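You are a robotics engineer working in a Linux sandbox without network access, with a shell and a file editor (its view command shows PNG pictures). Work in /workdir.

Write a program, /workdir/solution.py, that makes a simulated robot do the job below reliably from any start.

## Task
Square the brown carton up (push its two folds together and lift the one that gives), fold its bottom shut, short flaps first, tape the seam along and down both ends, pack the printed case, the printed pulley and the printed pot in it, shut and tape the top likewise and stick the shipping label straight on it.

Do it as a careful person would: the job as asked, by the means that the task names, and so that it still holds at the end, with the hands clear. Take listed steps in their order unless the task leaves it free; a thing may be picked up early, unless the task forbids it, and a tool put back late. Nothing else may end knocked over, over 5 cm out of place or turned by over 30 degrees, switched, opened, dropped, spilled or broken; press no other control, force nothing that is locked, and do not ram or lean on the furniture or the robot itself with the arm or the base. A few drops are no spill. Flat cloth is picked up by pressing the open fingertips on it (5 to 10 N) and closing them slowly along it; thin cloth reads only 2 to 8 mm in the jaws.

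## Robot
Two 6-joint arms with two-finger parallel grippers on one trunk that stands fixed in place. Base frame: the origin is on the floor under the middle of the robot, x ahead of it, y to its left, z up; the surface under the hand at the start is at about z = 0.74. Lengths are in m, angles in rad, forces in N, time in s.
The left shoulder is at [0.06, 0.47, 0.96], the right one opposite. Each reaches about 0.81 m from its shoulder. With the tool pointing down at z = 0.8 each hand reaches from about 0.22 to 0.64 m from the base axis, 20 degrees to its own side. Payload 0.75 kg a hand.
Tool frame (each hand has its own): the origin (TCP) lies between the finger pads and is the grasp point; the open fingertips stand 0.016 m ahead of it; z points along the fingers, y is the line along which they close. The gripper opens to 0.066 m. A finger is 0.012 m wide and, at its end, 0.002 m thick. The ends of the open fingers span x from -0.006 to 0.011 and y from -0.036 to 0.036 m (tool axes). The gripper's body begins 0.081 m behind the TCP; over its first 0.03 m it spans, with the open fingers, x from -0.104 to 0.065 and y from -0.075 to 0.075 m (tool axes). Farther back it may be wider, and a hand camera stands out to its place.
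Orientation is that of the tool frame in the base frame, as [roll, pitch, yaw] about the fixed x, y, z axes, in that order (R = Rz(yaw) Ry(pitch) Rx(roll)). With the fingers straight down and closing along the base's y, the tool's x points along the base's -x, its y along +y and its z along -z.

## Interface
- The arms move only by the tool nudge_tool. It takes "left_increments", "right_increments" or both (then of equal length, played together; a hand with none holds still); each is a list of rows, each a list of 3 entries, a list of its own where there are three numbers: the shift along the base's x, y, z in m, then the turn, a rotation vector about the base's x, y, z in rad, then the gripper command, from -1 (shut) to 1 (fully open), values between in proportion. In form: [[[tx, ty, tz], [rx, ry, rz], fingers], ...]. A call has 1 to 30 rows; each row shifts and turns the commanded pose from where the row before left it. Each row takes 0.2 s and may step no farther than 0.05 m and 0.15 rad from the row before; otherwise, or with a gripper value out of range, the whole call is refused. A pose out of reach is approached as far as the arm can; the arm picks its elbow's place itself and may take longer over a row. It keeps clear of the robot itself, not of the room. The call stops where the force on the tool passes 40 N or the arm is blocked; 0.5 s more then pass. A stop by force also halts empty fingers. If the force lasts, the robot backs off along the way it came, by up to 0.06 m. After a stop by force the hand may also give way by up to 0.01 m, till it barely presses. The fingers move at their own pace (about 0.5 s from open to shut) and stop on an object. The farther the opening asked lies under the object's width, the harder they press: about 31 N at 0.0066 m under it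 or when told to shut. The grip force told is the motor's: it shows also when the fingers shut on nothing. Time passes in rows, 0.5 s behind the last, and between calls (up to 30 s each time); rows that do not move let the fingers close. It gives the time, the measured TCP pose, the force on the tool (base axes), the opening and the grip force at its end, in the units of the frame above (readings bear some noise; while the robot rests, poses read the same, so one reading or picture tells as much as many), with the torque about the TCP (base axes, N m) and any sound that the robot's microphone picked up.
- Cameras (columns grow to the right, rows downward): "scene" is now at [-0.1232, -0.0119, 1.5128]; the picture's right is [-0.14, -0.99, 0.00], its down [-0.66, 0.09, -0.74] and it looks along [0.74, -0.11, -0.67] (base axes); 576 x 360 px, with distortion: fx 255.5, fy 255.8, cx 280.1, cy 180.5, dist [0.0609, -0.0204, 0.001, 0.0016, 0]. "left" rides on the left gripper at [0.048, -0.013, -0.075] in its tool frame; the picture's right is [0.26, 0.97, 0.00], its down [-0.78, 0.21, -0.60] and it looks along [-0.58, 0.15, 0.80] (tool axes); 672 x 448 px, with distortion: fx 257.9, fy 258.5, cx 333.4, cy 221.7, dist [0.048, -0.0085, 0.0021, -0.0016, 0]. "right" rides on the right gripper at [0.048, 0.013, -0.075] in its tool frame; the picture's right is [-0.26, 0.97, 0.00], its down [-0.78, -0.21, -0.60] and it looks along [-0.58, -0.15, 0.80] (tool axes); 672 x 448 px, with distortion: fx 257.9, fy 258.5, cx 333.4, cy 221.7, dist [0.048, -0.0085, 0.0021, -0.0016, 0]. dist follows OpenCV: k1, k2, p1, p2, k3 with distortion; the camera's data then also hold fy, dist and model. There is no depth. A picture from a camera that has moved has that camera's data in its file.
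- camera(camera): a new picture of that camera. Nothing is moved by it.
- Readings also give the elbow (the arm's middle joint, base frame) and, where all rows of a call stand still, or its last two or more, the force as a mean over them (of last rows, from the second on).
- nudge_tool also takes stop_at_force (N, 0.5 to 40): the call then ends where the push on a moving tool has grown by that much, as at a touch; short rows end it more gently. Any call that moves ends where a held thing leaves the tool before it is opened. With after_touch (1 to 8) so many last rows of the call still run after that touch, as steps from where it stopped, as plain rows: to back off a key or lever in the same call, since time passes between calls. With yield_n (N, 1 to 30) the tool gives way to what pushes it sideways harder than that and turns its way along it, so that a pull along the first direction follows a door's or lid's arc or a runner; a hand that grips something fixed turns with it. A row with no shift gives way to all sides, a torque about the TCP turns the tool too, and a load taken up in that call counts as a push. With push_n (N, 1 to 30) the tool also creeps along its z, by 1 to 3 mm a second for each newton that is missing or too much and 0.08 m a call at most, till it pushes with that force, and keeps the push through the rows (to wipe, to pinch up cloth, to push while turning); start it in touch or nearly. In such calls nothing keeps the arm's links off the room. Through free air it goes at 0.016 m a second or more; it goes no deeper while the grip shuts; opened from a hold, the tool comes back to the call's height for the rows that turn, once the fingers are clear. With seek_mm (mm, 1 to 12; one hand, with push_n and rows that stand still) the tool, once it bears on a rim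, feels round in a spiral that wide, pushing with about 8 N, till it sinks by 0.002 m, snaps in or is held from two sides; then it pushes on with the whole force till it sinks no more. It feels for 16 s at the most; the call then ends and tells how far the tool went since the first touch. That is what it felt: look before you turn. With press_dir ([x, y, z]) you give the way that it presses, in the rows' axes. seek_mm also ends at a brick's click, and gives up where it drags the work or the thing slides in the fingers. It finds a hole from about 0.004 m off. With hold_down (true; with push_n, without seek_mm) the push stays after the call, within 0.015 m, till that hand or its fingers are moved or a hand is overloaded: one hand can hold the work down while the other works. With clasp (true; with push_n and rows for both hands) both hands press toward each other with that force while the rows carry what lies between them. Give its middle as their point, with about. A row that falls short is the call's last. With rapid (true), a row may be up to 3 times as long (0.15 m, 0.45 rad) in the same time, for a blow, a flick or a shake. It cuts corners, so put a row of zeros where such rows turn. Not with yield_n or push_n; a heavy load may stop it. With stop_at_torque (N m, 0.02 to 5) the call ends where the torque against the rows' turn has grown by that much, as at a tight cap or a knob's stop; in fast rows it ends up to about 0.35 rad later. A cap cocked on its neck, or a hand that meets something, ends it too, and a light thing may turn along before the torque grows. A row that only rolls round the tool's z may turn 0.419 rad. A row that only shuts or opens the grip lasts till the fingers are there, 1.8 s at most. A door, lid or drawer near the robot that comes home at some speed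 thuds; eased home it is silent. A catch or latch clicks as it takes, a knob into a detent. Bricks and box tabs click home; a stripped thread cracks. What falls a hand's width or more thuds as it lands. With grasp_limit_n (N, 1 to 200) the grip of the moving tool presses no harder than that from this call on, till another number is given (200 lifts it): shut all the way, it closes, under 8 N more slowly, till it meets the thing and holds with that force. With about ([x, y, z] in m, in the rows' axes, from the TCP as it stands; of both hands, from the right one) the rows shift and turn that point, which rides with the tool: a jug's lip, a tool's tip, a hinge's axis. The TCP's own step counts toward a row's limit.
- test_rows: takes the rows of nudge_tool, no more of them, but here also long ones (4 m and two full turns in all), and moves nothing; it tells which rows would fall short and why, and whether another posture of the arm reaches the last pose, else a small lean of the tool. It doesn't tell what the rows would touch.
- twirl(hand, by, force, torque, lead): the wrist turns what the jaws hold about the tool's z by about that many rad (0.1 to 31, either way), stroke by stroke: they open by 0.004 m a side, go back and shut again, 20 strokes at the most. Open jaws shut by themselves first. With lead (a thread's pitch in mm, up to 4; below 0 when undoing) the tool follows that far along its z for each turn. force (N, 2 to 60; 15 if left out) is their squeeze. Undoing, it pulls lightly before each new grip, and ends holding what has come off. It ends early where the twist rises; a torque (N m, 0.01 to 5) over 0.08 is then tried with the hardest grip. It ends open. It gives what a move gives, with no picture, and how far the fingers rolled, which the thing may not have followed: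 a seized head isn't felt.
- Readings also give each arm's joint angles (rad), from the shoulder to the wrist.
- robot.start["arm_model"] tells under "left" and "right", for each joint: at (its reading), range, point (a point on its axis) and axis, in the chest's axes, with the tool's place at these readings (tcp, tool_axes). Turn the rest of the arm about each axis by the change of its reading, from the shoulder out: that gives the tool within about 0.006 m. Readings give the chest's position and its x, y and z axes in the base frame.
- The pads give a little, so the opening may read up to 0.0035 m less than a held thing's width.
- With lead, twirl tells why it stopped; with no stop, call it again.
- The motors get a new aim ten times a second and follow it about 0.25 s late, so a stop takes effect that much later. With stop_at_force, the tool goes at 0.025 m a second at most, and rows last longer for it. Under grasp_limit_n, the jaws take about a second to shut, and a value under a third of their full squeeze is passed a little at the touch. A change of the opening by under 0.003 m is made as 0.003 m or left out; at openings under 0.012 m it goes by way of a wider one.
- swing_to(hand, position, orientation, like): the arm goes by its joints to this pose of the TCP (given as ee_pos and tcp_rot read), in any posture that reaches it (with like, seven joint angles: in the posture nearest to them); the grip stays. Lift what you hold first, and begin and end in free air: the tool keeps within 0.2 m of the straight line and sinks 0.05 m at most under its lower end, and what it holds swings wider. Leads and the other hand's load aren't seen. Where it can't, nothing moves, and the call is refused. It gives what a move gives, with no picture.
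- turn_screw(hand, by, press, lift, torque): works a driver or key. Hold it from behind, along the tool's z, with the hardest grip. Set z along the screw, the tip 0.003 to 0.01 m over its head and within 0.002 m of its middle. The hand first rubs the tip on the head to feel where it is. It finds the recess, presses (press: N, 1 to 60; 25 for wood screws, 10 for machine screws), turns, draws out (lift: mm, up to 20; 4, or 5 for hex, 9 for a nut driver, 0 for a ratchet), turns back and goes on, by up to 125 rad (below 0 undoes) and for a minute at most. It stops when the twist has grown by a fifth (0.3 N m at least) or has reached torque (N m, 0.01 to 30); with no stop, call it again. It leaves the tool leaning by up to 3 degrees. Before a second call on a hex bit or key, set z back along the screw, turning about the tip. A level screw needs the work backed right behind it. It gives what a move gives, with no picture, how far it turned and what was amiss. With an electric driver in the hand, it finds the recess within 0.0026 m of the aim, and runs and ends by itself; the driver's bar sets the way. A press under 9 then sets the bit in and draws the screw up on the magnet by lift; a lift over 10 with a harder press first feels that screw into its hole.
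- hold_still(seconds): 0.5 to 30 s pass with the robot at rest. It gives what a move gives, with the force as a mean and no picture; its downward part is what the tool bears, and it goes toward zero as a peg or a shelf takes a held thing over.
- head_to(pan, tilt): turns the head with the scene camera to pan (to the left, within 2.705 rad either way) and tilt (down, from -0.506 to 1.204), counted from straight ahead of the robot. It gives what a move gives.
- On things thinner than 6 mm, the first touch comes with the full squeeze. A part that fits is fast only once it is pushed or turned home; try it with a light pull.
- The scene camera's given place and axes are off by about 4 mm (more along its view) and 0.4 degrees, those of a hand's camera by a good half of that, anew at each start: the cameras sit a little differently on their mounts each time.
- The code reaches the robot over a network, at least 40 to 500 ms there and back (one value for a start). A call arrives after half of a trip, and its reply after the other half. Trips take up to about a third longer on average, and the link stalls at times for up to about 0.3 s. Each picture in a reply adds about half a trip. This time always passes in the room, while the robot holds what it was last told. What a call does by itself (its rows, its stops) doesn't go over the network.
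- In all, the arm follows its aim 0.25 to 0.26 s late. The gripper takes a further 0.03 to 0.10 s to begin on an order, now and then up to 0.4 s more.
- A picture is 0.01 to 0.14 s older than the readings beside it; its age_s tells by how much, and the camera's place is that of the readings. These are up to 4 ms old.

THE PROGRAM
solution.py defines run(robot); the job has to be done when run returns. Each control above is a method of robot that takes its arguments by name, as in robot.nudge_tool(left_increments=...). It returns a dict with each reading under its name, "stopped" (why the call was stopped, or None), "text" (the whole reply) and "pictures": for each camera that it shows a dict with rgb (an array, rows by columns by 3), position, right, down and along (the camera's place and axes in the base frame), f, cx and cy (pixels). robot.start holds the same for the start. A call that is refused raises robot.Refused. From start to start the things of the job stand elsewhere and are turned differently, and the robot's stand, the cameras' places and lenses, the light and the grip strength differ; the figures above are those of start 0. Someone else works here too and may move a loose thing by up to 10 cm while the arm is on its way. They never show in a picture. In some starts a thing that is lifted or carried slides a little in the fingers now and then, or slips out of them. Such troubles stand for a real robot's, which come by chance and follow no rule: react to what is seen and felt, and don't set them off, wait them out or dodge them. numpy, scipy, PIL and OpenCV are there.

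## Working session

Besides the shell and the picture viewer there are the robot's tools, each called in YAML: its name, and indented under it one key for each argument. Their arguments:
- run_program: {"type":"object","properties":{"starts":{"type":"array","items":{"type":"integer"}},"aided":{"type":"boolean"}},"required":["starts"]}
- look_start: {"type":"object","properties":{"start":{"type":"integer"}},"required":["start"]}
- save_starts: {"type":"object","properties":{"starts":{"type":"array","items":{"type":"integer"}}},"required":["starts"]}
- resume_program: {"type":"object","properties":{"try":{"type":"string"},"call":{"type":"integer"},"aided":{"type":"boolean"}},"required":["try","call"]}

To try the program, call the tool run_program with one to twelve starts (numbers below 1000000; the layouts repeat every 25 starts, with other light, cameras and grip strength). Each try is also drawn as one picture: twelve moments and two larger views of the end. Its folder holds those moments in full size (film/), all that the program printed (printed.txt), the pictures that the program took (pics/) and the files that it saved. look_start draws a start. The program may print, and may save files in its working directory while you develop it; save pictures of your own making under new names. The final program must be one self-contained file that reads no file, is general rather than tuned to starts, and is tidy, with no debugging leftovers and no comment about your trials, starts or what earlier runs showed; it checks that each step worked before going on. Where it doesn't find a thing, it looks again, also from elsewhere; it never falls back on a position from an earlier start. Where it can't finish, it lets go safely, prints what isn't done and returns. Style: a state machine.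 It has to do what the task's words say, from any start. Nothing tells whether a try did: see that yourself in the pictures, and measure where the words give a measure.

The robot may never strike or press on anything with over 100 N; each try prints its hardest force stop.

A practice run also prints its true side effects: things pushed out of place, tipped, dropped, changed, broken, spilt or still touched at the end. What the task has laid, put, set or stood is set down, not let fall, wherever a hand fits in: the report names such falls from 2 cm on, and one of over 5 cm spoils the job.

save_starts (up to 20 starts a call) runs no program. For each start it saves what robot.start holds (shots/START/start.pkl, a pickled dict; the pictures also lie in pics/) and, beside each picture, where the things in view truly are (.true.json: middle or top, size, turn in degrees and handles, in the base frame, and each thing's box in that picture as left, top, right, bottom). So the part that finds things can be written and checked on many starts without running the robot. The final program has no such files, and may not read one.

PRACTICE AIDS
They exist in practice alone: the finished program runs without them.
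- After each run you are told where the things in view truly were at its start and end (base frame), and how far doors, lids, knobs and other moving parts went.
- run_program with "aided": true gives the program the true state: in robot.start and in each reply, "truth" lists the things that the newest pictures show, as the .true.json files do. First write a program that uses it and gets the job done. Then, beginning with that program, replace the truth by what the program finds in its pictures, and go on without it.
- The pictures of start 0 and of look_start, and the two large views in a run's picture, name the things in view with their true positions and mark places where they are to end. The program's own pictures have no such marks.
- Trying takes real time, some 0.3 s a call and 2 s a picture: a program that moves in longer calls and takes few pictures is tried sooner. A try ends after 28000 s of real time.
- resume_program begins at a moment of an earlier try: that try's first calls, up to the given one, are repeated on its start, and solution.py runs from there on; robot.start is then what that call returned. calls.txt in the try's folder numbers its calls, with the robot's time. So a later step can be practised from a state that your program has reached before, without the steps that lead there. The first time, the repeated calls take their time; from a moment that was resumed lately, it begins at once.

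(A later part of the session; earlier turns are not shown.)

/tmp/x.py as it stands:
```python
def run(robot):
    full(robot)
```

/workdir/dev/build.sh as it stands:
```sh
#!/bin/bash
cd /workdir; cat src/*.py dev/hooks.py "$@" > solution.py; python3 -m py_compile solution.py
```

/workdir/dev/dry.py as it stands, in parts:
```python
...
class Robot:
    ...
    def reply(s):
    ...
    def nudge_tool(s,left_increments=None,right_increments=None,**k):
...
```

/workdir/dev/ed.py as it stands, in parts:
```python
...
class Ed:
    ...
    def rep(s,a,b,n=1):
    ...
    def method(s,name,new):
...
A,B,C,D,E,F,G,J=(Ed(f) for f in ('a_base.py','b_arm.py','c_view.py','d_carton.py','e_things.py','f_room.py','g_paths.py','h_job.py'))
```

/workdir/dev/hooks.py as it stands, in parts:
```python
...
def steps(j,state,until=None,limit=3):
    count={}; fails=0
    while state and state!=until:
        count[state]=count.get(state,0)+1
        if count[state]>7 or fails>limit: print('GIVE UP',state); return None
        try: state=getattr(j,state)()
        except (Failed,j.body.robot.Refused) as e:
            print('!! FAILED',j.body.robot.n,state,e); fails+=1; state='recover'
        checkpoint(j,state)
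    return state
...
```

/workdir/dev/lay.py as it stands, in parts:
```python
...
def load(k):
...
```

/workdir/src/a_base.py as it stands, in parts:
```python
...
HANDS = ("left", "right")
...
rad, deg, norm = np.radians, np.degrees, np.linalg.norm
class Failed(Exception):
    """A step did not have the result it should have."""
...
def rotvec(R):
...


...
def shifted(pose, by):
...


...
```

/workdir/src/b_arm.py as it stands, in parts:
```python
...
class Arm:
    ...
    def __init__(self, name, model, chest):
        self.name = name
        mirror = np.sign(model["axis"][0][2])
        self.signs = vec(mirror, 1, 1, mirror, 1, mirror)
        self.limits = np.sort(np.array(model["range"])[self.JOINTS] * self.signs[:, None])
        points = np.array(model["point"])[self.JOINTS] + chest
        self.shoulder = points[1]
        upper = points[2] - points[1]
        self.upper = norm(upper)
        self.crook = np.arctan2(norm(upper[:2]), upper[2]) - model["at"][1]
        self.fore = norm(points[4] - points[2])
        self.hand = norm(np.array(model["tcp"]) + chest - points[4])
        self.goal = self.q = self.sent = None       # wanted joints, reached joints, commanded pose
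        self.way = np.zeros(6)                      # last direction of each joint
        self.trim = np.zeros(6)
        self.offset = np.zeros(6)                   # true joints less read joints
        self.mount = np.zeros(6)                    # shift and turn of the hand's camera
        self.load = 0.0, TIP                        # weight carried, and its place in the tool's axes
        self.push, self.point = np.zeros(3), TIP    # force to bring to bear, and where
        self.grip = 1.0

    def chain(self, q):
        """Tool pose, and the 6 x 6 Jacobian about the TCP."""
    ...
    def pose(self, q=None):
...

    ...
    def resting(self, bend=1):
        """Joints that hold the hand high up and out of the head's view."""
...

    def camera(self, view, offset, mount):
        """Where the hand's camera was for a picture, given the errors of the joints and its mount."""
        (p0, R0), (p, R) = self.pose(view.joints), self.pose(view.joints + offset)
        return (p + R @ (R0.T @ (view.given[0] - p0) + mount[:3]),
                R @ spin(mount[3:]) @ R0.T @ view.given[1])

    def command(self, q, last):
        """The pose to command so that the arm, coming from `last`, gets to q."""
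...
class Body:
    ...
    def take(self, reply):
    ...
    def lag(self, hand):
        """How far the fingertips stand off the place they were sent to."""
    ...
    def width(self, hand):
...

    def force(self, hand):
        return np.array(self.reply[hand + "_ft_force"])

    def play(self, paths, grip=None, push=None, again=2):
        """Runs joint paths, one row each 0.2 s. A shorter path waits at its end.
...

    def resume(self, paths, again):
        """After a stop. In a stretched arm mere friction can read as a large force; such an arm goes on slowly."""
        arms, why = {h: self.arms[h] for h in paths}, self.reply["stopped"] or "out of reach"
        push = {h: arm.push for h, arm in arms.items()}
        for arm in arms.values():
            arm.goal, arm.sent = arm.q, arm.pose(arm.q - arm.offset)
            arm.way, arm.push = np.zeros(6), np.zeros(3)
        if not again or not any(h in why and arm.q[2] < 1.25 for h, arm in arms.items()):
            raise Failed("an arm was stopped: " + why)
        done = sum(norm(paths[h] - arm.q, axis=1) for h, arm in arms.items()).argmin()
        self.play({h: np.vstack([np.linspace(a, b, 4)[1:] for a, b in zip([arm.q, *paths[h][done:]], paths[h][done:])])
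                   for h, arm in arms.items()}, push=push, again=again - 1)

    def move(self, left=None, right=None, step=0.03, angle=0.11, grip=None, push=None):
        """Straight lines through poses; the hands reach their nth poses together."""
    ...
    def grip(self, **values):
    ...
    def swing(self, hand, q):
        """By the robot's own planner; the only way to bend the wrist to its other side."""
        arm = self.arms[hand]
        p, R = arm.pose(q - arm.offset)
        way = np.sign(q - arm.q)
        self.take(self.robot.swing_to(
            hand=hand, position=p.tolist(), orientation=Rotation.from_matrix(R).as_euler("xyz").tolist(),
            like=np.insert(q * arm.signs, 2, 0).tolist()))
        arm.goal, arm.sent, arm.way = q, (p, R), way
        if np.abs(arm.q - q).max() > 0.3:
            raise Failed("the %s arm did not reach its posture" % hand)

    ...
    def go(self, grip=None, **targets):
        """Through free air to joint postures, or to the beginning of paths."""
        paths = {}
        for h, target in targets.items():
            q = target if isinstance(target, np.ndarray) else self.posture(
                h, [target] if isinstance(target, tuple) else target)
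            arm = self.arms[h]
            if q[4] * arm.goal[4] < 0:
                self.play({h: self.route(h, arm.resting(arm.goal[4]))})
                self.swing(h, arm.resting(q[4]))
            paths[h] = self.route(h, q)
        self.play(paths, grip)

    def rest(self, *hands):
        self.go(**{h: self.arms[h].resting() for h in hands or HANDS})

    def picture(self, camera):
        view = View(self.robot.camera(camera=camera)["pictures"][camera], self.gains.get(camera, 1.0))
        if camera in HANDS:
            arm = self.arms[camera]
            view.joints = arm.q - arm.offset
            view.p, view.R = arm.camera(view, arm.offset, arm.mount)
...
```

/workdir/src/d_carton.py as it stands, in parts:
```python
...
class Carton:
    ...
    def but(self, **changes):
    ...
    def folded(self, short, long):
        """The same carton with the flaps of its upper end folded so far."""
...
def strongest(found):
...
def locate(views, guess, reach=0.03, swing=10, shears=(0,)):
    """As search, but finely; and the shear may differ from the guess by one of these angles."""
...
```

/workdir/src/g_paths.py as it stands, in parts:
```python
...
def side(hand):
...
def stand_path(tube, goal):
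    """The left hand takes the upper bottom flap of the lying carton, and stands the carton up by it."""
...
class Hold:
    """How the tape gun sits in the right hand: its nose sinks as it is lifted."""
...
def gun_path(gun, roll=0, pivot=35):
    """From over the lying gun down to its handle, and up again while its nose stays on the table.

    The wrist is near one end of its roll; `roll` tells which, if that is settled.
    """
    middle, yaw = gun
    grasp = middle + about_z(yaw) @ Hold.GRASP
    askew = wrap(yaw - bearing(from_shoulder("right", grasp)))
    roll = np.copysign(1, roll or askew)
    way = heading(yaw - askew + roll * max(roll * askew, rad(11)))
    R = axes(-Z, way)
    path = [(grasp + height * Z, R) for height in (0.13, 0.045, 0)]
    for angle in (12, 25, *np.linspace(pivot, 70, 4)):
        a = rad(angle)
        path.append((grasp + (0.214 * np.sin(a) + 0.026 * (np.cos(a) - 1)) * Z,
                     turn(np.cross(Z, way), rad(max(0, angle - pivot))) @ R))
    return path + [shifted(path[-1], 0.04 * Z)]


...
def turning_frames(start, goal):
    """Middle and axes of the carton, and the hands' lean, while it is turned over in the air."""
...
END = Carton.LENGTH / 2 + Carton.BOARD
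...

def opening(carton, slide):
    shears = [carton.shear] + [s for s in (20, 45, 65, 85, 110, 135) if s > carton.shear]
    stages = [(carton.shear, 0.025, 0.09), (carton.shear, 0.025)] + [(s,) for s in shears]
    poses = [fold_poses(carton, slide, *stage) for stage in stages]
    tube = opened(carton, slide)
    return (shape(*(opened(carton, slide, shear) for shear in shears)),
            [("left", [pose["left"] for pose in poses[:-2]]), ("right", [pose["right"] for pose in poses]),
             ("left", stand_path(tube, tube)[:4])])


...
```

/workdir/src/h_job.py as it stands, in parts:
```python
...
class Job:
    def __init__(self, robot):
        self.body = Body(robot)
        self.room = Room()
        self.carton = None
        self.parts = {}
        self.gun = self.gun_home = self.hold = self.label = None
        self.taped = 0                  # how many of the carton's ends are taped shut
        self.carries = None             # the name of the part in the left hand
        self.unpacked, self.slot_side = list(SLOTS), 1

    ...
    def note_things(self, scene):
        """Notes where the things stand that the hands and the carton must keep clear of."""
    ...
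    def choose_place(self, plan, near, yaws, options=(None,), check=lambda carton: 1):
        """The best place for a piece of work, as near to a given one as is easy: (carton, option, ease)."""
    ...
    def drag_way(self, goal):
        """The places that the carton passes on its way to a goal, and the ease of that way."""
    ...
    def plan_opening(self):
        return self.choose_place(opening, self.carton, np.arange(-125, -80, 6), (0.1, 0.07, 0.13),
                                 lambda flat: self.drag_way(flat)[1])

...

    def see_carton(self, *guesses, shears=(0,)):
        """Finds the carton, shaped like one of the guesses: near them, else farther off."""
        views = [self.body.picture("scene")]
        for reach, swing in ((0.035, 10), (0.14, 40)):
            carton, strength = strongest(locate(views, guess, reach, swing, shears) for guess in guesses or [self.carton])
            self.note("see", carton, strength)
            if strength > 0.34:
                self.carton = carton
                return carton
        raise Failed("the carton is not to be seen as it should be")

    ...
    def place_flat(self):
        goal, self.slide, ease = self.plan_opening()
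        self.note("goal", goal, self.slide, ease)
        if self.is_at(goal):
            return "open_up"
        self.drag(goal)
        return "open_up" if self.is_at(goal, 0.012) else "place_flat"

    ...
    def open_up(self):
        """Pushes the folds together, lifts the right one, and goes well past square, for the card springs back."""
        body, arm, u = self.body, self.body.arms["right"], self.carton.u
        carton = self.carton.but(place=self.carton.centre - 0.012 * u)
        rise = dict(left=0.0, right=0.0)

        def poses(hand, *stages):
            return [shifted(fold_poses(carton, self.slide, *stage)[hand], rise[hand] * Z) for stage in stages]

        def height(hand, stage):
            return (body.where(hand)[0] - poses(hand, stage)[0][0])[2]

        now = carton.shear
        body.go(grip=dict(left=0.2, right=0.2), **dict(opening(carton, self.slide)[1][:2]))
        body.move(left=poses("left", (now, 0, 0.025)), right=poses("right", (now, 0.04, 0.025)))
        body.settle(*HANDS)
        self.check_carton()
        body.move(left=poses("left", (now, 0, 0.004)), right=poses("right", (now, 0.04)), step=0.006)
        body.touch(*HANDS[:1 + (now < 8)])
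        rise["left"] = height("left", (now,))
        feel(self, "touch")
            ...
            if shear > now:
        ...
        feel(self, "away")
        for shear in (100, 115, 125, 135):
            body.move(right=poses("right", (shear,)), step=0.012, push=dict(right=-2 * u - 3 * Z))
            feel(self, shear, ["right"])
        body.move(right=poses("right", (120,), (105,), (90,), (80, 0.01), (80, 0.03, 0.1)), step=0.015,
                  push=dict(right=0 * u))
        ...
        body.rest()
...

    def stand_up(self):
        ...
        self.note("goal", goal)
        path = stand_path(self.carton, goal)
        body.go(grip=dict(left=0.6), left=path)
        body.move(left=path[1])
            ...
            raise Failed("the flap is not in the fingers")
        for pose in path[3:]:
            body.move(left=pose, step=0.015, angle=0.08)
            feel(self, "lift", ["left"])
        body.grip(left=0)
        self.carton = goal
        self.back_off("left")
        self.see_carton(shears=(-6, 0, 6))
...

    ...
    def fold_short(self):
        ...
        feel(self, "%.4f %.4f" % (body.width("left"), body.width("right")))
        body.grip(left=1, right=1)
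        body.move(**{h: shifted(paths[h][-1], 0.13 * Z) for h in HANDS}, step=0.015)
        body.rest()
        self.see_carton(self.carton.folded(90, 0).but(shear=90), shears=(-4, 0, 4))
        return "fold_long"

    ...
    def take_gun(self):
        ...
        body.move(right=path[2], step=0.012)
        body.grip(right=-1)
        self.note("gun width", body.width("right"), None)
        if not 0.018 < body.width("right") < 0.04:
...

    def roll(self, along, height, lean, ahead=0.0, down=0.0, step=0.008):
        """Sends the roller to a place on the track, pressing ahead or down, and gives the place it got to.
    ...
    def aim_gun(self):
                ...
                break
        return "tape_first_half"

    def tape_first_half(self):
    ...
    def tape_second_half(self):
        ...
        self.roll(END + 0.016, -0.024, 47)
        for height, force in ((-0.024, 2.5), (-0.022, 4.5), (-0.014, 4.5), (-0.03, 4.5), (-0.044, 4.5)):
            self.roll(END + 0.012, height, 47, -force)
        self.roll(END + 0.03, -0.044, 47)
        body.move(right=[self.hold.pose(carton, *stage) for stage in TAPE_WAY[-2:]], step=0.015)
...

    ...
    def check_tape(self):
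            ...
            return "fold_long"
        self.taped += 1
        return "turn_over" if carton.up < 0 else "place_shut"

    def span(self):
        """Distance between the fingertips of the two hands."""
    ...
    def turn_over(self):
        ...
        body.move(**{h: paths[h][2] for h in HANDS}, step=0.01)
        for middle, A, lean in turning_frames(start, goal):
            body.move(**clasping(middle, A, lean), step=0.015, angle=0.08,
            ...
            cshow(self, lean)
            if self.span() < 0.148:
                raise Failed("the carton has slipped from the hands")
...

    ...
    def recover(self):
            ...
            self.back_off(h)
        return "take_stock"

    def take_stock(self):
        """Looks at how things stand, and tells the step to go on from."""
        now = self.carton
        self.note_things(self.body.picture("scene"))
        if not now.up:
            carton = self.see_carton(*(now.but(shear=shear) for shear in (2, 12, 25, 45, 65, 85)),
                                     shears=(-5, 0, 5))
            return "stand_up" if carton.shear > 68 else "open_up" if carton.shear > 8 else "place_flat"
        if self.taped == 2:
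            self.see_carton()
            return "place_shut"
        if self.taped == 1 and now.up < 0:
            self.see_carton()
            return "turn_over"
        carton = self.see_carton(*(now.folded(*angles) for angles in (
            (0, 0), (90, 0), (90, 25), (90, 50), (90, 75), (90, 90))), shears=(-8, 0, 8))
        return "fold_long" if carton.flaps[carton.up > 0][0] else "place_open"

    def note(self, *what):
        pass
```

```bash
cd /workdir; cp -r src bak/src_108; cat > /tmp/e.py <<'E'
exec(open('/workdir/dev/ed.py').read())
B.rep('''        self.grip = 1.0
''','''        self.grip = 1.0
        self.astray = False                         # whether a stop has left the commanded pose in doubt
''')
B.method('play','''    def play(self, paths, grip=None, push=None, again=2, **options):
        """Runs joint paths, one row each 0.2 s. A shorter path waits at its end.

        Meanwhile the hands' pushes change evenly to those given.
        """
        for h, value in (grip or {}).items():
            self.arms[h].grip = value
            paths.setdefault(h, [self.arms[h].goal])
        for h in push or {}:
            paths.setdefault(h, [self.arms[h].goal] * 4)
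        count = max(len(path) for path in paths.values())
        paths = {h: np.array(path)[np.minimum(np.arange(count), len(path) - 1)] for h, path in paths.items()}
        rows = {h: [] for h in paths}
        for i in range(count):
            steps = {}
            for h, path in paths.items():
                arm = self.arms[h]
                arm.push = arm.push + ((push or {}).get(h, arm.push) - arm.push) / (count - i)
                aim = arm.command(path[i], arm.goal)
                steps[h] = aim[0] - arm.sent[0], rotvec(aim[1] @ arm.sent[1].T)
                arm.goal, arm.sent = path[i], aim
            n = int(max(max(norm(d) / 0.049, norm(a) / 0.148) for d, a in steps.values())) + 1
            for h, (d, a) in steps.items():
                rows[h] += [[(d / n).tolist(), (a / n).tolist(), float(self.arms[h].grip)]] * n
        short = set()
        for i in range(0, len(rows[h]), 30):
            self.take(self.robot.nudge_tool(**{h + "_increments": r[i:i + 30] for h, r in rows.items()}, **options))
            if self.reply["stopped"]:
                return self.resume(paths, again)
            short |= {h for h in paths if h + " hand out of reach" in self.reply["text"]}
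        for h in short:
            self.arms[h].lose_track()
            if norm(self.lag(h)) > 0.04:
                raise Failed("the %s arm falls short of its path" % h)
''')
B.method('resume','''    def resume(self, paths, again):
        """After a stop. In a stretched arm mere friction can read as a large force; such an arm goes on slowly."""
        arms, why = self.arms, self.reply["stopped"]
        done = sum(norm(path - arms[h].q, axis=1) for h, path in paths.items()).argmin()
        rest = {h: [arm.q, *(paths[h][done:] if h in paths else [arm.goal])] for h, arm in arms.items()}
        push = {h: arm.push for h, arm in arms.items()}
        for arm in arms.values():
            arm.lose_track()
            arm.goal, arm.push = arm.q, np.zeros(3)
        if not again or not any(h + " hand" in why and "force" in why and arm.q[2] < 1.25 for h, arm in arms.items()):
            raise Failed("an arm was stopped: " + why)
        self.play({h: np.vstack([np.linspace(a, b, 4)[1:] for a, b in zip(path, path[1:])])
                   for h, path in rest.items()}, push=push, again=again - 1)
''')
B.rep('''    def camera(self, view, offset, mount):''','''    def lose_track(self):
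        """The robot has put the commanded pose about where the arm is."""
        self.sent, self.way, self.astray = self.pose(self.q - self.offset), np.zeros(6), True

    def camera(self, view, offset, mount):''')
B.method('grip','''    def grip(self, squeeze=200, **values):
        self.play({}, values, grasp_limit_n=squeeze)
''')
B.rep('''        """By the robot's own planner; the only way to bend the wrist to its other side."""''','''        """By the robot's own planner: the only way to bend the wrist to its other side, or to set the command."""''')
B.rep("        arm.goal, arm.sent, arm.way = q, (p, R), way\n","        arm.goal, arm.sent, arm.way, arm.astray = q, (p, R), way, False\n")
B.rep('''        self.play(paths, grip)

    def rest(self, *hands):
        self.go(**{h: self.arms[h].resting() for h in hands or HANDS})
''','''        self.play(paths, grip)
        for h in targets:
            if self.arms[h].astray:
                self.swing(h, self.arms[h].goal)

    def rest(self, *hands):
        for h in hands or HANDS:
            self.arms[h].trim = np.zeros(6)
        self.go(**{h: self.arms[h].resting() for h in hands or HANDS})
''')
G.rep("(20, 45, 65, 85, 110, 135)","(20, 45, 65, 85, 120, 150)")
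G.rep("""    for angle in (12, 25, *np.linspace(pivot, 70, 4)):""","""    for angle in (pivot / 3, pivot * 2 / 3, *np.linspace(pivot, 70, 4)):""")
J.rep("for shear in (100, 115, 125, 135):","for shear in (100, 115, 130, 140, 150):")
J.rep('poses("right", (120,), (105,), (90,), (80, 0.01), (80, 0.03, 0.1))','poses("right", (135,), (120,), (105,), (90,), (85, 0.01), (85, 0.03, 0.1))')
J.rep('''        self.carries = None             # the name''','''        self.creased = False            # whether the short flaps of its open end are known to stay down
        self.bound_for = None           # where the carton was last to go
        self.carries = None             # the name''')
J.rep('''        body.grip(left=1, right=1)
        body.move(**{h: shifted(paths[h][-1], 0.13 * Z) for h in HANDS}, step=0.015)
        body.rest()
''','''        self.creased = all(0.005 < body.width(h) < 0.012 for h in HANDS)
        body.grip(left=1, right=1)
        body.move(**{h: shifted(paths[h][-1], 0.13 * Z) for h in HANDS}, step=0.015)
        if not self.creased:
            raise Failed("a short flap has not gone down")
        body.rest()
''')
J.rep('''        self.taped += 1
''','''        self.taped, self.creased = self.taped + 1, False
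''')
J.rep('''        body.grip(right=-1)
        self.note("gun width", body.width("right"), None)''','''        body.grip(right=-1, squeeze=14)
        self.note("gun width", body.width("right"), body.reply["right_grasp_force"], None)''')
J.rep('''        for pose in path[3:]:
            arm.load = min(Hold.WEIGHT, arm.load[0] + 1.5), self.hold.middle
            body.move(right=pose, step=0.012)
''','''        for pose in path[3:]:
            arm.load = min(Hold.WEIGHT, arm.load[0] + 1.5), self.hold.middle
            body.move(right=pose, step=0.012)
            if pose is path[5]:
                body.grip(right=-1)         # the gun has turned between the pads as far as it should
''')
J.rep('''                break
        return "tape_first_half"''','''                break
        if not 22 < self.hold.pivot < 56:
            raise Failed("the tape gun has slid in the fingers")
        return "tape_first_half"''')
J.rep('''        for height, force in ((-0.024, 2.5), (-0.022, 4.5), (-0.014, 4.5), (-0.03, 4.5), (-0.044, 4.5)):
            self.roll(END + 0.012, height, 47, -force)
''','''        self.roll(END + 0.012, -0.024, 47, -2.5)
        # pressed on and on, the gun would twist out of the fingers
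        least, force = self.lack[0] - 0.003, np.clip(body.squeeze("right") / 8, 2.5, 4)
        for height in (-0.022, -0.014, -0.03, -0.044):
            self.roll(END + 0.012, height, 47, -force)
            self.lack[0] = max(self.lack[0], least)
''')
B.rep('''    def force(self, hand):''','''    def squeeze(self, hand):
        return self.reply[hand + "_grasp_force"]

    def force(self, hand):''')
J.rep('''        for middle, A, lean in turning_frames(start, goal):''','''        self.bound_for, spans = goal, []
        for middle, A, lean in turning_frames(start, goal):''')
J.rep('''            if self.span() < 0.148:''','''            spans.append(self.span())
            if spans[-1] < max(0.135, spans[0] - 0.014):''')
J.rep('''        path = stand_path(self.carton, goal)
''','''        self.bound_for, path = goal, stand_path(self.carton, goal)
''')
J.method('see_carton','''    def see_carton(self, *guesses, shears=(0,), enough=0.34):
        """Finds the carton, shaped like one of the guesses: near them, else farther off."""
        views, found = [self.body.picture("scene")], []
        for reach, swing in ((0.035, 10), (0.14, 40)):
            found += [locate(views, guess, reach, swing, shears) for guess in guesses or [self.carton]]
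            carton, strength = strongest(found)
            self.note("see", carton, strength)
            if strength > enough:
                break
        if strength < 0.34:
            raise Failed("the carton is not to be seen as it should be")
        self.carton, self.bound_for = carton, None
        return carton
''')
J.method('take_stock','''    def take_stock(self):
        """Looks at how things stand, and tells the step to go on from."""
        now = self.carton
        self.note_things(self.body.picture("scene"))
        if not now.up:
            guesses = [now.but(shear=shear) for shear in (2, 12, 25, 45, 65, 85)]
        elif self.taped > (now.up > 0):
            guesses = [now]
        elif self.creased:
            guesses = [now.folded(90, angle) for angle in (0, 25, 50, 75, 90)]
        else:
            guesses = [now.folded(angle, 0) for angle in (0, 30, 60, 90)]
        carton = self.see_carton(*guesses, *filter(None, [self.bound_for]), shears=(-6, 0, 6), enough=0.5)
        if not carton.up:
            return "stand_up" if carton.shear > 68 else "open_up" if carton.shear > 8 else "place_flat"
        if self.taped > (carton.up > 0):
            return "place_shut" if carton.up > 0 else "turn_over"
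        return "fold_long" if self.creased else "place_open"
''')
E
python3 /tmp/e.py; cat dev/plans.py; OMP_NUM_THREADS=1 timeout 550 python3 dev/plans.py 5 10 15 18 19
```

```text
exec(open('/workdir/dev/off.py').read())
def f(c,e): return f'{c.centre[0]*100:.0f},{c.centre[1]*100:.0f},{deg(c.yaw):.0f}:{e:.1f}'.ljust(17)
for k in map(int,sys.argv[1:]):
    j=layout_job(k); o=f'{k:2d} '; t=time.time()
    try:
        g,j.slide,e=j.plan_opening(); o+=('  ' if j.is_at(g) else 'd ')+f(g,e); j.carton=tube=opened(g,j.slide,80)
        g,_,e=j.plan_closing(Carton((0.39,-0.06),rad(-30),-1,80),lambda c:j.room.clearance(shape(c))/0.015-1); o+='| '+f(g,e)+'%.1f '%j.reach([('left',stand_path(tube,g))])[0]; j.carton=g.folded(90,90).but(shear=90); j.taped=1
        gp=gun_path(j.gun); a=j.body.arms['right']; rs=np.sign(a.solve(gp[0],1)[5]); o+='g%.1f '%(a.margins(gp+swung(gp[-1],Hold().pose(j.carton,*TAPE_WAY[0]),rs))[0,0]/0.2)
        g,j.slot_side,e=j.plan_packing(Carton((0.39,0.03),rad(-30),1,90,j.carton.flaps)); g2,_,e2=j.choose_place(clasp,g,np.arange(-40,11,5),check=lambda c:min(j.reach(turning_paths(j.carton,c).items()))); o+='| '+f(g,e)+'%.1f '%j.reach(turning_paths(j.carton,g2).items())[0]; j.carton=g2
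        g,j.slot_side,e=j.plan_packing(j.carton,lambda c:j.drag_way(c)[1]+0.5); o+='  ' if j.is_at(g) else 't '; j.carton=g
        for n in j.unpacked: j.room.boxes.pop(n)
        j.unpacked=[]
        g,_,e=j.plan_closing(j.carton,lambda c:j.drag_way(c)[1]+0.5); o+='| '+('  ' if j.is_at(g) else 't ')+f(g,e); j.carton=g.folded(90,90); j.taped=2
        o+='g%.1f '%(a.margins(gp+swung(gp[-1],Hold().pose(j.carton,*TAPE_WAY[0]),rs))[0,0]/0.2)
        w,g=j.plan_labelling(); o+='| '+('  ' if j.is_at(g) else 'd ')+f(g,j.reach(labelling(g,w[0])[1])[0])+'%.1f'%j.reach([('right',peeling_path(j.label,*w))])[0]
    except Failed as e: o+='FAIL'
    print(o,'%.0fs'%(time.time()-t),flush=True)
 5 d 38,-2,-95:-0.1   | 37,-4,-25:1.0    1.0 g0.8 | 36,8,-30:1.0     1.0   |   36,5,-25:0.0     g0.8 | d 40,5,-25:1.0     1.0 6s
10 d 45,-11,-98:0.1   | 40,-7,-25:0.9    0.8 g0.3 | 40,5,-30:1.0     1.0 t | t 43,-9,-25:1.0    g0.3 | d 50,-1,-30:1.0    1.0 13s
15 d 47,-10,-89:-0.1  | 42,-8,-25:0.4    0.8 g-0.6 FAIL 15s
18 d 42,-4,-98:1.0    | 39,-6,-25:1.0    1.0 g0.8 | 37,7,-30:1.0     1.0   | t 41,-7,-25:0.8    g1.0 | d 46,0,-30:1.0     1.0 5s
19 d 38,1,-95:0.8     | 37,-5,-25:1.0    1.0 g1.0 | 37,7,-30:1.0     1.0   | t 44,-7,-30:0.9    g1.2 | d 40,3,-30:1.0     1.0 7s
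```

```bash
cd /workdir; cat > /tmp/e.py <<'E'
exec(open('/workdir/dev/ed.py').read())
G.rep('''def opening(carton, slide):
    shears = [carton.shear] + [s for s in (20, 45, 65, 85, 120, 150) if s > carton.shear]
''','''def opening(carton, way):
    slide, most = way
    shears = [carton.shear] + [s for s in (20, 45, 65, 85, 115, most) if s > carton.shear]
''')
J.rep('''        return self.choose_place(opening, self.carton, np.arange(-125, -80, 6), (0.1, 0.07, 0.13),
                                 lambda flat: self.drag_way(flat)[1])''','''        """A place to open the carton, how far it may slide there, and to what angle it can be bent."""
        ways = [(slide, most) for most in (150, 137) for slide in (0.1, 0.07, 0.13)]
        return self.choose_place(opening, self.carton, np.arange(-125, -80, 6), ways,
                                 lambda flat: self.drag_way(flat)[1])''')
J.rep('''        goal, self.slide, ease = self.plan_opening()
        self.note("goal", goal, self.slide, ease)''','''        goal, self.opening, ease = self.plan_opening()
        self.note("goal", goal, self.opening, ease)''')
J.rep('''        body, arm, u = self.body, self.body.arms["right"], self.carton.u
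''','''        body, arm, u, (slide, most) = self.body, self.body.arms["right"], self.carton.u, self.opening
''')
J.rep("opening(carton, self.slide)[1][:2]","opening(carton, self.opening)[1][:2]")
J.rep("self.slide","slide",3)
J.rep("for shear in (100, 115, 130, 140, 150):","for shear in np.linspace(100, most, 5):")
J.rep('poses("right", (135,), (120,), (105,),','poses("right", (130,), (118,), (105,),')
E
python3 /tmp/e.py; sed -i 's/g,j.slide,e=j.plan_opening(); o+=/g,j.opening,e=j.plan_opening(); j.slide=j.opening[0]; o+=str(j.opening)+/' dev/plans.py; grep -n 'slide' src/h_job.py;  OMP_NUM_THREADS=1 timeout 550 python3 dev/plans.py 5 10 15 | cut -c1-60
```

```text
133:        """A place to open the carton, how far it may slide there, and to what angle it can be bent."""
134:        ways = [(slide, most) for most in (150, 137) for slide in (0.1, 0.07, 0.13)]
230:        body, arm, u, (slide, most) = self.body, self.body.arms["right"], self.carton.u, self.opening
235:            return [shifted(fold_poses(carton, slide, *stage)[hand], rise[hand] * Z) for stage in stages]
263:            body.move(right=poses("right", (10,), (20,)) + [shifted(poses("right", (30,))[0], -slide / 6 * u)],
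293:        if self.see_carton(opened(carton, slide, 85), shears=(-20, -10, 0, 10)).shear < 68:
 5 (0.1, 150)d 38,-2,-95:-0.1   | 37,-4,-25:1.0    1.0 g0.8 
10 (0.1, 150)d 45,-10,-98:0.1   | 40,-7,-25:0.9    0.9 g0.3 
15 (0.1, 150)d 47,-10,-89:-0.1  | 42,-8,-25:0.4    0.8 g-0.6
```

```bash
cd /workdir; sed -i 's/if count\[state\]>7 or fails>limit/if count[state]>9 or fails>limit/' dev/hooks.py; dev/build.sh /tmp/x.py; (OMP_NUM_THREADS=1 nohup python3 dev/plans.py $(seq 0 24) > /tmp/plans.txt 2>&1 &)
```

```text
(no output)
```

run_program:
  starts: [1,2,5,6,8,9]
  aided: true

```text
start 1: the program ran to its end; ended at 887 s after 536 calls; force stops 3, the hardest at 40 N; side effects: carton front bottom is still touched; pc gun is still touched; picture: runs/109_start1/film.png
truly, at the start (base frame, m): brown carton middle [0.452, -0.015, 0.742], turned -88.0 degrees; printed case middle [0.542, 0.395, 0.763], turned -153.0 degrees; brown carton inside top [0.407, -0.016, 0.818], turned -88.0 degrees; printed pulley middle [0.576, 0.306, 0.764], turned -159.0 degrees; printed pot middle [0.609, 0.218, 0.769], turned -159.0 degrees; shipping label middle [0.654, -0.294, 0.815], turned -97.0 degrees; brown carton back bottom flap middle [0.368, -0.168, 0.751], turned to 0.0 degrees (shut 90.0, open 0.0); brown carton back wall middle [0.457, -0.165, 0.751], turned to 178.0 degrees (shut 90.0, open 0.0); brown carton front bottom flap middle [0.363, -0.018, 0.742], turned to 0.0 degrees (shut 90.0, open 0.0); brown carton left bottom flap middle [0.366, 0.017, 0.748], turned to 0.0 degrees (shut 90.0, open 0.0); brown carton left wall middle [0.451, 0.02, 0.748], turned to 2.0 degrees (shut 90.0, open 0.0); parts board middle [0.576, 0.306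, 0.744], turned -159.0 degrees; brown carton back top flap middle [0.546, -0.162, 0.751], turned to 0.0 degrees (shut 90.0, open 0.0); brown carton left top flap middle [0.535, 0.023, 0.748], turned to 0.0 degrees (shut 90.0, open 0.0); brown carton front top flap middle [0.541, -0.012, 0.742], turned to 0.0 degrees (shut 90.0, open 0.0)
truly, at the end (base frame, m): brown carton middle [0.344, -0.173, 0.866], turned -55.0 degrees; printed case middle [0.542, 0.395, 0.763], turned -153.0 degrees; brown carton inside top [0.408, -0.13, 0.911], turned -55.0 degrees; printed pulley middle [0.576, 0.306, 0.764], turned -159.0 degrees; printed pot middle [0.609, 0.218, 0.769], turned -159.0 degrees; brown carton left bottom flap middle [0.366, -0.072, 0.912], turned to 91.3 degrees (shut 90.0, open 0.0); brown carton left wall middle [0.346, -0.04, 0.866], turned to 87.9 degrees (shut 90.0, open 0.0); red tape gun middle [0.389, -0.17, 1.068], turned -131.0 degrees; brown carton front bottom flap middle [0.376, -0.152, 0.917], turned to 90.4 degrees (shut 90.0, open 0.0); brown carton back bottom flap middle [0.442, -0.112, 0.917], turned to 89.8 degrees (shut 90.0, open 0.0); brown carton back wall middle [0.474, -0.091, 0.867], turned to 92.1 degrees (shut 90.0, open 0.0); brown carton left top flap middle [0.346, -0.04, 0.781], turned to -0.0 degrees (shut 90.0, open 0.0); brown carton front top flap middle [0.346, -0.172, 0.778], turned to 2.9 degrees (shut 90.0, open 0.0)
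truly, parts that move: brown carton back bottom flap turns from 90 (shut) to 0 (open) degrees: 0 at the start, -5.7 to 90.4 on the way, 89.8 at the end; brown carton back wall turns from 90 (shut) to 0 (open) degrees: 178 at the start, 45 to 178 on the way, 92.1 at the end; brown carton front bottom flap turns from 90 (shut) to 0 (open) degrees: 0 at the start, -1.5 to 90.5 on the way, 90.4 at the end; brown carton left bottom flap turns from 90 (shut) to 0 (open) degrees: 0 at the start, -1.1 to 172 on the way, 91.3 at the end; brown carton left wall turns from 90 (shut) to 0 (open) degrees: 2 at the start, 2 to 135 on the way, 87.9 at the end; brown carton back top flap turns from 90 (shut) to 0 (open) degrees: 0 at the start, -0.6 to 4.3 on the way, 0.9 at the end; brown carton left top flap turns from 90 (shut) to 0 (open) degrees: 0 at the start, 0 to 0 on the way, -0 at the end; brown carton front top flap turns from 90 (shut) to 0 (open) degrees: 0 at the start, -0.6 to 4 on the way, 2.9 at the end
!! FAILED 59 open_up an arm was stopped: stopped in row 17 (right hand): the force on the tool passed its limit at 40 N (the readings are from after the stop); 
!! FAILED 188 tape_first_half the tape gun's roller is not where it should be
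!! FAILED 267 tape_first_half the roller does not come over the edge
!! FAILED 346 tape_first_half the roller does not come over the edge
!! FAILED 536 tape_first_half the tape gun's roller is not where it should be
GIVE UP recover
END None

start 2: the program ran to its end; ended at 707 s after 456 calls; force stops 3, the hardest at 40 N; side effects: carton back bottom is still touched; carton front bottom is still touched; pc gun is still touched; picture: runs/109_start2/film.png
truly, at the start (base frame, m): brown carton middle [0.49, 0.021, 0.742], turned -107.0 degrees; printed case middle [0.532, 0.338, 0.763], turned -109.0 degrees; brown carton inside top [0.448, 0.034, 0.818], turned -107.0 degrees; printed pulley middle [0.618, 0.297, 0.764], turned -115.0 degrees; printed pot middle [0.704, 0.256, 0.769], turned -115.0 degrees; shipping label middle [0.664, -0.221, 0.815], turned -66.0 degrees; brown carton back bottom flap middle [0.361, -0.096, 0.751], turned to 0.0 degrees (shut 90.0, open 0.0); brown carton back wall middle [0.446, -0.122, 0.751], turned to 178.0 degrees (shut 90.0, open 0.0); brown carton front bottom flap middle [0.405, 0.047, 0.742], turned to 0.0 degrees (shut 90.0, open 0.0); brown carton left bottom flap middle [0.42, 0.08, 0.748], turned to 0.0 degrees (shut 90.0, open 0.0); brown carton back top flap middle [0.53, -0.149, 0.751], turned to 0.0 degrees (shut 90.0, open 0.0); parts board middle [0.618, 0.297, 0.744], turned -115.0 degrees; brown carton left wall middle [0.501, 0.054, 0.748], turned to 2.0 degrees (shut 90.0, open 0.0); brown carton front top flap middle [0.575, -0.005, 0.742], turned to 0.0 degrees (shut 90.0, open 0.0); brown carton left top flap middle [0.582, 0.029, 0.748], turned to 0.0 degrees (shut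 90.0, open 0.0); red tape gun middle [0.465, -0.415, 0.769], turned 0.0 degrees
truly, at the end (base frame, m): brown carton middle [0.365, -0.134, 0.866], turned -29.0 degrees; printed case middle [0.532, 0.338, 0.763], turned -109.0 degrees; brown carton inside top [0.403, -0.067, 0.911], turned -29.0 degrees; printed pulley middle [0.618, 0.297, 0.764], turned -115.0 degrees; printed pot middle [0.704, 0.256, 0.769], turned -115.0 degrees; shipping label middle [0.664, -0.221, 0.815], turned -66.0 degrees; brown carton left bottom flap middle [0.34, -0.034, 0.911], turned to 93.1 degrees (shut 90.0, open 0.0); brown carton left wall middle [0.308, -0.013, 0.866], turned to 87.4 degrees (shut 90.0, open 0.0); red tape gun middle [0.409, -0.111, 1.067], turned -106.0 degrees; brown carton front bottom flap middle [0.384, -0.1, 0.917], turned to 90.4 degrees (shut 90.0, open 0.0); brown carton back bottom flap middle [0.427, -0.036, 0.917], turned to 90.4 degrees (shut 90.0, open 0.0); brown carton back wall middle [0.446, -0.003, 0.866], turned to 92.6 degrees (shut 90.0, open 0.0); brown carton left top flap middle [0.308, -0.013, 0.781], turned to -0.0 degrees (shut 90.0, open 0.0); brown carton front top flap middle [0.366, -0.132, 0.778], turned to 2.5 degrees (shut 90.0, open 0.0)
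truly, parts that move: brown carton back bottom flap turns from 90 (shut) to 0 (open) degrees: 0 at the start, -5.9 to 90.4 on the way, 90.4 at the end; brown carton back wall turns from 90 (shut) to 0 (open) degrees: 178 at the start, 45 to 178 on the way, 92.6 at the end; brown carton front bottom flap turns from 90 (shut) to 0 (open) degrees: 0 at the start, -2.2 to 90.7 on the way, 90.4 at the end; brown carton left bottom flap turns from 90 (shut) to 0 (open) degrees: 0 at the start, 0 to 172 on the way, 93.1 at the end; brown carton back top flap turns from 90 (shut) to 0 (open) degrees: 0 at the start, -2.5 to 3.4 on the way, -1.6 at the end; brown carton left wall turns from 90 (shut) to 0 (open) degrees: 2 at the start, 2 to 135 on the way, 87.4 at the end; brown carton front top flap turns from 90 (shut) to 0 (open) degrees: 0 at the start, -0.7 to 6.5 on the way, 2.5 at the end; brown carton left top flap turns from 90 (shut) to 0 (open) degrees: 0 at the start, 0 to 0 on the way, -0 at the end
!! FAILED 56 open_up an arm was stopped: stopped in row 16 (right hand): the force on the tool passed its limit at 40 N (the readings are from after the stop); 
!! FAILED 81 stand_up the left arm falls short of its path
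!! FAILED 188 tape_first_half the tape gun's roller is not where it should be
!! FAILED 374 tape_first_half the tape gun's roller is not where it should be
!! FAILED 456 tape_first_half the tape gun's roller is not where it should be
GIVE UP recover
END None

start 5: the program ran to its end; ended at 429 s after 229 calls; force stops 4, the hardest at 40 N; side effects: pc gun is still touched; picture: runs/109_start5/film.png
truly, at the start (base frame, m): brown carton middle [0.377, 0.071, 0.742], turned -113.0 degrees; printed case middle [0.564, 0.456, 0.763], turned 137.0 degrees; brown carton inside top [0.335, 0.088, 0.818], turned -113.0 degrees; printed pulley middle [0.493, 0.394, 0.764], turned 131.0 degrees; printed pot middle [0.422, 0.331, 0.769], turned 131.0 degrees; shipping label middle [0.565, -0.132, 0.815], turned -97.0 degrees; brown carton back wall middle [0.318, -0.067, 0.751], turned to 178.0 degrees (shut 90.0, open 0.0); brown carton left wall middle [0.39, 0.103, 0.748], turned to 2.0 degrees (shut 90.0, open 0.0); brown carton back top flap middle [0.4, -0.102, 0.751], turned to 0.0 degrees (shut 90.0, open 0.0); brown carton back bottom flap middle [0.237, -0.033, 0.751], turned to 0.0 degrees (shut 90.0, open 0.0); brown carton front top flap middle [0.458, 0.036, 0.742], turned to 0.0 degrees (shut 90.0, open 0.0); brown carton front bottom flap middle [0.295, 0.105, 0.742], turned to 0.0 degrees (shut 90.0, open 0.0); brown carton left top flap middle [0.469, 0.07, 0.748], turned to 0.0 degrees (shut 90.0, open 0.0); brown carton left bottom flap middle [0.312, 0.136, 0.748], turned to 0.0 degrees (shut 90.0, open 0.0); label feeder middle [0.591, -0.136, 0.777], turned -97.0 degrees; parts board middle [0.493, 0.394, 0.744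], turned 131.0 degrees
truly, at the end (base frame, m): brown carton middle [0.326, -0.115, 0.866], turned -28.0 degrees; printed case middle [0.564, 0.456, 0.763], turned 137.0 degrees; brown carton inside top [0.362, -0.048, 0.911], turned -28.0 degrees; printed pulley middle [0.493, 0.394, 0.764], turned 131.0 degrees; printed pot middle [0.422, 0.331, 0.769], turned 131.0 degrees; shipping label middle [0.565, -0.132, 0.815], turned -97.0 degrees; red tape gun middle [0.458, -0.327, 1.024], turned 27.0 degrees; brown carton right bottom flap middle [0.43, -0.083, 0.91], turned to 95.3 degrees (shut 90.0, open 0.0); brown carton front bottom flap middle [0.344, -0.082, 0.917], turned to 90.5 degrees (shut 90.0, open 0.0); brown carton right wall middle [0.463, -0.102, 0.866], turned to 88.1 degrees (shut 90.0, open 0.0); brown carton back bottom flap middle [0.385, -0.016, 0.917], turned to 90.5 degrees (shut 90.0, open 0.0); brown carton front top flap middle [0.326, -0.115, 0.778], turned to 0.2 degrees (shut 90.0, open 0.0); brown carton left bottom flap middle [0.299, -0.015, 0.91], turned to 95.1 degrees (shut 90.0, open 0.0); label feeder middle [0.591, -0.136, 0.777], turned -97.0 degrees; brown carton back wall middle [0.403, 0.018, 0.866], turned to 91.9 degrees (shut 90.0, open 0.0); brown carton left wall middle [0.266, 0.004, 0.866], turned to 88.1 degrees (shut 90.0, open 0.0)
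truly, parts that move: brown carton back wall turns from 90 (shut) to 0 (open) degrees: 178 at the start, 45 to 178 on the way, 91.9 at the end; brown carton left wall turns from 90 (shut) to 0 (open) degrees: 2 at the start, 2 to 135 on the way, 88.1 at the end; brown carton back top flap turns from 90 (shut) to 0 (open) degrees: 0 at the start, -0.2 to 3.4 on the way, -0.2 at the end; brown carton back bottom flap turns from 90 (shut) to 0 (open) degrees: 0 at the start, -6 to 90.7 on the way, 90.5 at the end; brown carton front top flap turns from 90 (shut) to 0 (open) degrees: 0 at the start, 0 to 4.1 on the way, 0.2 at the end; brown carton front bottom flap turns from 90 (shut) to 0 (open) degrees: 0 at the start, -1.5 to 90.8 on the way, 90.5 at the end; brown carton left top flap turns from 90 (shut) to 0 (open) degrees: 0 at the start, 0 to 0 on the way, -0 at the end; brown carton left bottom flap turns from 90 (shut) to 0 (open) degrees: 0 at the start, 0 to 172 on the way, 95.1 at the end
!! FAILED 68 open_up an arm was stopped: stopped in row 14 (right hand): the force on the tool passed its limit at 40 N (the readings are from after the stop); 
!! FAILED 216 put_gun an arm was stopped: stopped in row 3 (right hand): the force on the tool passed its limit at 40 N (the readings are from after the stop); 
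!! FAILED 221 put_gun the right arm cannot follow its path
!! FAILED 225 put_gun the right arm cannot follow its path
!! FAILED 229 put_gun the right arm cannot follow its path
GIVE UP recover
END None

start 6: the program ran to its end; ended at 735 s after 441 calls; force stops 3, the hardest at 40 N; side effects: none; picture: runs/109_start6/film.png
truly, at the start (base frame, m): brown carton middle [0.372, -0.018, 0.742], turned 6.0 degrees; printed case middle [0.364, 0.386, 0.763], turned -105.0 degrees; brown carton inside top [0.377, -0.062, 0.818], turned 6.0 degrees; printed pulley middle [0.452, 0.352, 0.764], turned -111.0 degrees; printed pot middle [0.541, 0.318, 0.769], turned -111.0 degrees; shipping label middle [0.616, -0.233, 0.815], turned -81.0 degrees; brown carton left bottom flap middle [0.346, -0.106, 0.748], turned to 0.0 degrees (shut 90.0, open 0.0); brown carton left wall middle [0.337, -0.021, 0.748], turned to 2.0 degrees (shut 90.0, open 0.0); brown carton front bottom flap middle [0.381, -0.106, 0.742], turned to 0.0 degrees (shut 90.0, open 0.0); brown carton left top flap middle [0.329, 0.064, 0.748], turned to 0.0 degrees (shut 90.0, open 0.0); brown carton front top flap middle [0.364, 0.071, 0.742], turned to 0.0 degrees (shut 90.0, open 0.0); brown carton back bottom flap middle [0.53, -0.091, 0.751], turned to 0.0 degrees (shut 90.0, open 0.0); brown carton back wall middle [0.521, -0.003, 0.751], turned to 178.0 degrees (shut 90.0, open 0.0); parts board middle [0.452, 0.352, 0.744], turned -111.0 degrees; brown carton back top flap middle [0.513, 0.086, 0.751], turned to 0.0 degrees (shut 90.0, open 0.0); label feeder middle [0.642, -0.228, 0.777], turned -81.0 degrees
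truly, at the end (base frame, m): brown carton middle [0.31, -0.072, 0.792], turned 146.0 degrees; printed case middle [0.364, 0.386, 0.763], turned -105.0 degrees; printed pulley middle [0.452, 0.352, 0.764], turned -111.0 degrees; printed pot middle [0.541, 0.318, 0.769], turned -111.0 degrees; shipping label middle [0.616, -0.233, 0.815], turned -80.0 degrees; red tape gun middle [0.485, -0.471, 0.769], turned 14.0 degrees; parts board middle [0.452, 0.352, 0.744], turned -111.0 degrees
truly, parts that move: brown carton left bottom flap turns from 90 (shut) to 0 (open) degrees: 0 at the start, 0 to 172 on the way, 93 at the end; brown carton left wall turns from 90 (shut) to 0 (open) degrees: 2 at the start, 2 to 135 on the way, 88.5 at the end; brown carton front bottom flap turns from 90 (shut) to 0 (open) degrees: 0 at the start, 0 to 90.7 on the way, 90.4 at the end; brown carton left top flap turns from 90 (shut) to 0 (open) degrees: 0 at the start, 0 to 0.4 on the way, 0.4 at the end; brown carton front top flap turns from 90 (shut) to 0 (open) degrees: 0 at the start, -0.5 to 118.3 on the way, 69.6 at the end; brown carton back bottom flap turns from 90 (shut) to 0 (open) degrees: 0 at the start, -5.8 to 90.5 on the way, 90.3 at the end; brown carton back wall turns from 90 (shut) to 0 (open) degrees: 178 at the start, 45 to 178 on the way, 91.5 at the end; brown carton back top flap turns from 90 (shut) to 0 (open) degrees: 0 at the start, 0 to 6.1 on the way, 0.8 at the end
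!! FAILED 80 open_up an arm was stopped: stopped in row 18 (right hand): the force on the tool passed its limit at 40 N (the readings are from after the stop); 
!! FAILED 189 tape_first_half the tape gun's roller is not where it should be
!! FAILED 346 turn_over the carton has slipped from the hands
GIVE UP turn_over
END None

start 8: the program ran to its end; ended at 1329 s after 738 calls; force stops 4, the hardest at 40 N; side effects: printed case was let fall 2 cm into its place; picture: runs/109_start8/film.png
truly, at the start (base frame, m): brown carton middle [0.448, -0.029, 0.742], turned -89.0 degrees; printed case middle [0.431, 0.183, 0.763], turned -50.0 degrees; brown carton inside top [0.403, -0.03, 0.818], turned -89.0 degrees; printed pulley middle [0.51, 0.236, 0.764], turned -56.0 degrees; printed pot middle [0.589, 0.288, 0.769], turned -56.0 degrees; shipping label middle [0.626, -0.307, 0.815], turned -112.0 degrees; brown carton back bottom flap middle [0.361, -0.18, 0.751], turned to 0.0 degrees (shut 90.0, open 0.0); brown carton front bottom flap middle [0.359, -0.03, 0.742], turned to 0.0 degrees (shut 90.0, open 0.0); brown carton left bottom flap middle [0.363, 0.005, 0.748], turned to 0.0 degrees (shut 90.0, open 0.0); brown carton back wall middle [0.45, -0.179, 0.751], turned to 178.0 degrees (shut 90.0, open 0.0); brown carton left wall middle [0.447, 0.006, 0.748], turned to 2.0 degrees (shut 90.0, open 0.0); brown carton back top flap middle [0.539, -0.178, 0.751], turned to 0.0 degrees (shut 90.0, open 0.0); brown carton front top flap middle [0.537, -0.028, 0.742], turned to 0.0 degrees (shut 90.0, open 0.0); brown carton left top flap middle [0.532, 0.007, 0.748], turned to 0.0 degrees (shut 90.0, open 0.0); parts board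 middle [0.51, 0.236, 0.744], turned -56.0 degrees; label feeder middle [0.65, -0.317, 0.777], turned -112.0 degrees
truly, at the end (base frame, m): brown carton middle [0.375, -0.075, 0.792], turned 149.0 degrees; shipping label middle [0.381, -0.02, 0.845], turned -122.0 degrees; red tape gun middle [0.49, -0.517, 0.769], turned 7.0 degrees
truly, parts that move: brown carton back bottom flap turns from 90 (shut) to 0 (open) degrees: 0 at the start, -8.3 to 90.5 on the way, 90.1 at the end; brown carton front bottom flap turns from 90 (shut) to 0 (open) degrees: 0 at the start, -1.4 to 90.7 on the way, 90.1 at the end; brown carton left bottom flap turns from 90 (shut) to 0 (open) degrees: 0 at the start, 0 to 172 on the way, 89.9 at the end; brown carton back wall turns from 90 (shut) to 0 (open) degrees: 178 at the start, 45 to 178 on the way, 91.9 at the end; brown carton left wall turns from 90 (shut) to 0 (open) degrees: 2 at the start, 2 to 135.1 on the way, 88.1 at the end; brown carton back top flap turns from 90 (shut) to 0 (open) degrees: 0 at the start, 0 to 90.6 on the way, 90.3 at the end; brown carton front top flap turns from 90 (shut) to 0 (open) degrees: 0 at the start, -1.1 to 90.5 on the way, 90.4 at the end; brown carton left top flap turns from 90 (shut) to 0 (open) degrees: 0 at the start, 0 to 172 on the way, 93.1 at the end
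!! FAILED 73 open_up an arm was stopped: stopped in row 18 (right hand): the force on the tool passed its limit at 40 N (the readings are from after the stop); 
END None

start 9: the program ran to its end; ended at 1887 s after 1045 calls; force stops 1, the hardest at 40 N; side effects: none; picture: runs/109_start9/film.png
truly, at the start (base frame, m): brown carton middle [0.394, -0.103, 0.742], turned -89.0 degrees; printed case middle [0.413, 0.246, 0.763], turned -13.0 degrees; brown carton inside top [0.35, -0.104, 0.818], turned -89.0 degrees; printed pulley middle [0.444, 0.335, 0.764], turned -19.0 degrees; printed pot middle [0.474, 0.425, 0.769], turned -19.0 degrees; shipping label middle [0.663, -0.28, 0.815], turned -104.0 degrees; brown carton left bottom flap middle [0.309, -0.069, 0.748], turned to 0.0 degrees (shut 90.0, open 0.0); brown carton left wall middle [0.394, -0.068, 0.748], turned to 2.0 degrees (shut 90.0, open 0.0); brown carton front bottom flap middle [0.305, -0.104, 0.742], turned to 0.0 degrees (shut 90.0, open 0.0); parts board middle [0.444, 0.335, 0.744], turned -19.0 degrees; brown carton left top flap middle [0.479, -0.067, 0.748], turned to 0.0 degrees (shut 90.0, open 0.0); brown carton back bottom flap middle [0.307, -0.254, 0.751], turned to 0.0 degrees (shut 90.0, open 0.0); brown carton front top flap middle [0.483, -0.102, 0.742], turned to 0.0 degrees (shut 90.0, open 0.0); brown carton back wall middle [0.396, -0.253, 0.751], turned to 178.0 degrees (shut 90.0, open 0.0); brown carton back top flap middle [0.485, -0.252, 0.751], turned to 0.0 degrees (shut 90.0, open 0.0)
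truly, at the end (base frame, m): brown carton middle [0.416, -0.175, 0.792], turned 146.0 degrees; shipping label middle [0.663, -0.28, 0.815], turned -104.0 degrees
truly, parts that move: brown carton left bottom flap turns from 90 (shut) to 0 (open) degrees: 0 at the start, 0 to 172 on the way, 89.7 at the end; brown carton left wall turns from 90 (shut) to 0 (open) degrees: 2 at the start, 2 to 135.1 on the way, 87.7 at the end; brown carton front bottom flap turns from 90 (shut) to 0 (open) degrees: 0 at the start, -1.5 to 90.6 on the way, 90 at the end; brown carton left top flap turns from 90 (shut) to 0 (open) degrees: 0 at the start, 0 to 172 on the way, 92.9 at the end; brown carton back bottom flap turns from 90 (shut) to 0 (open) degrees: 0 at the start, -7.1 to 90.5 on the way, 90.1 at the end; brown carton front top flap turns from 90 (shut) to 0 (open) degrees: 0 at the start, -0.6 to 90.4 on the way, 90.4 at the end; brown carton back wall turns from 90 (shut) to 0 (open) degrees: 178 at the start, 45 to 178 on the way, 92.3 at the end; brown carton back top flap turns from 90 (shut) to 0 (open) degrees: 0 at the start, -0.9 to 90.4 on the way, 90.4 at the end
!! FAILED 57 open_up an arm was stopped: stopped in row 2 (right hand): the force on the tool passed its limit at 40 N (the readings are from after the stop); t
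!! FAILED 156 tape_first_half an arm was stopped: stopped in row 5 (right hand): the arm was blocked; the commanded pose is now the measured one
!! FAILED 641 fold_long the carton is not to be seen as it should be
!! FAILED 1024 tape_first_half the tape gun's roller is not where it should be
GIVE UP fold_long
END None
```

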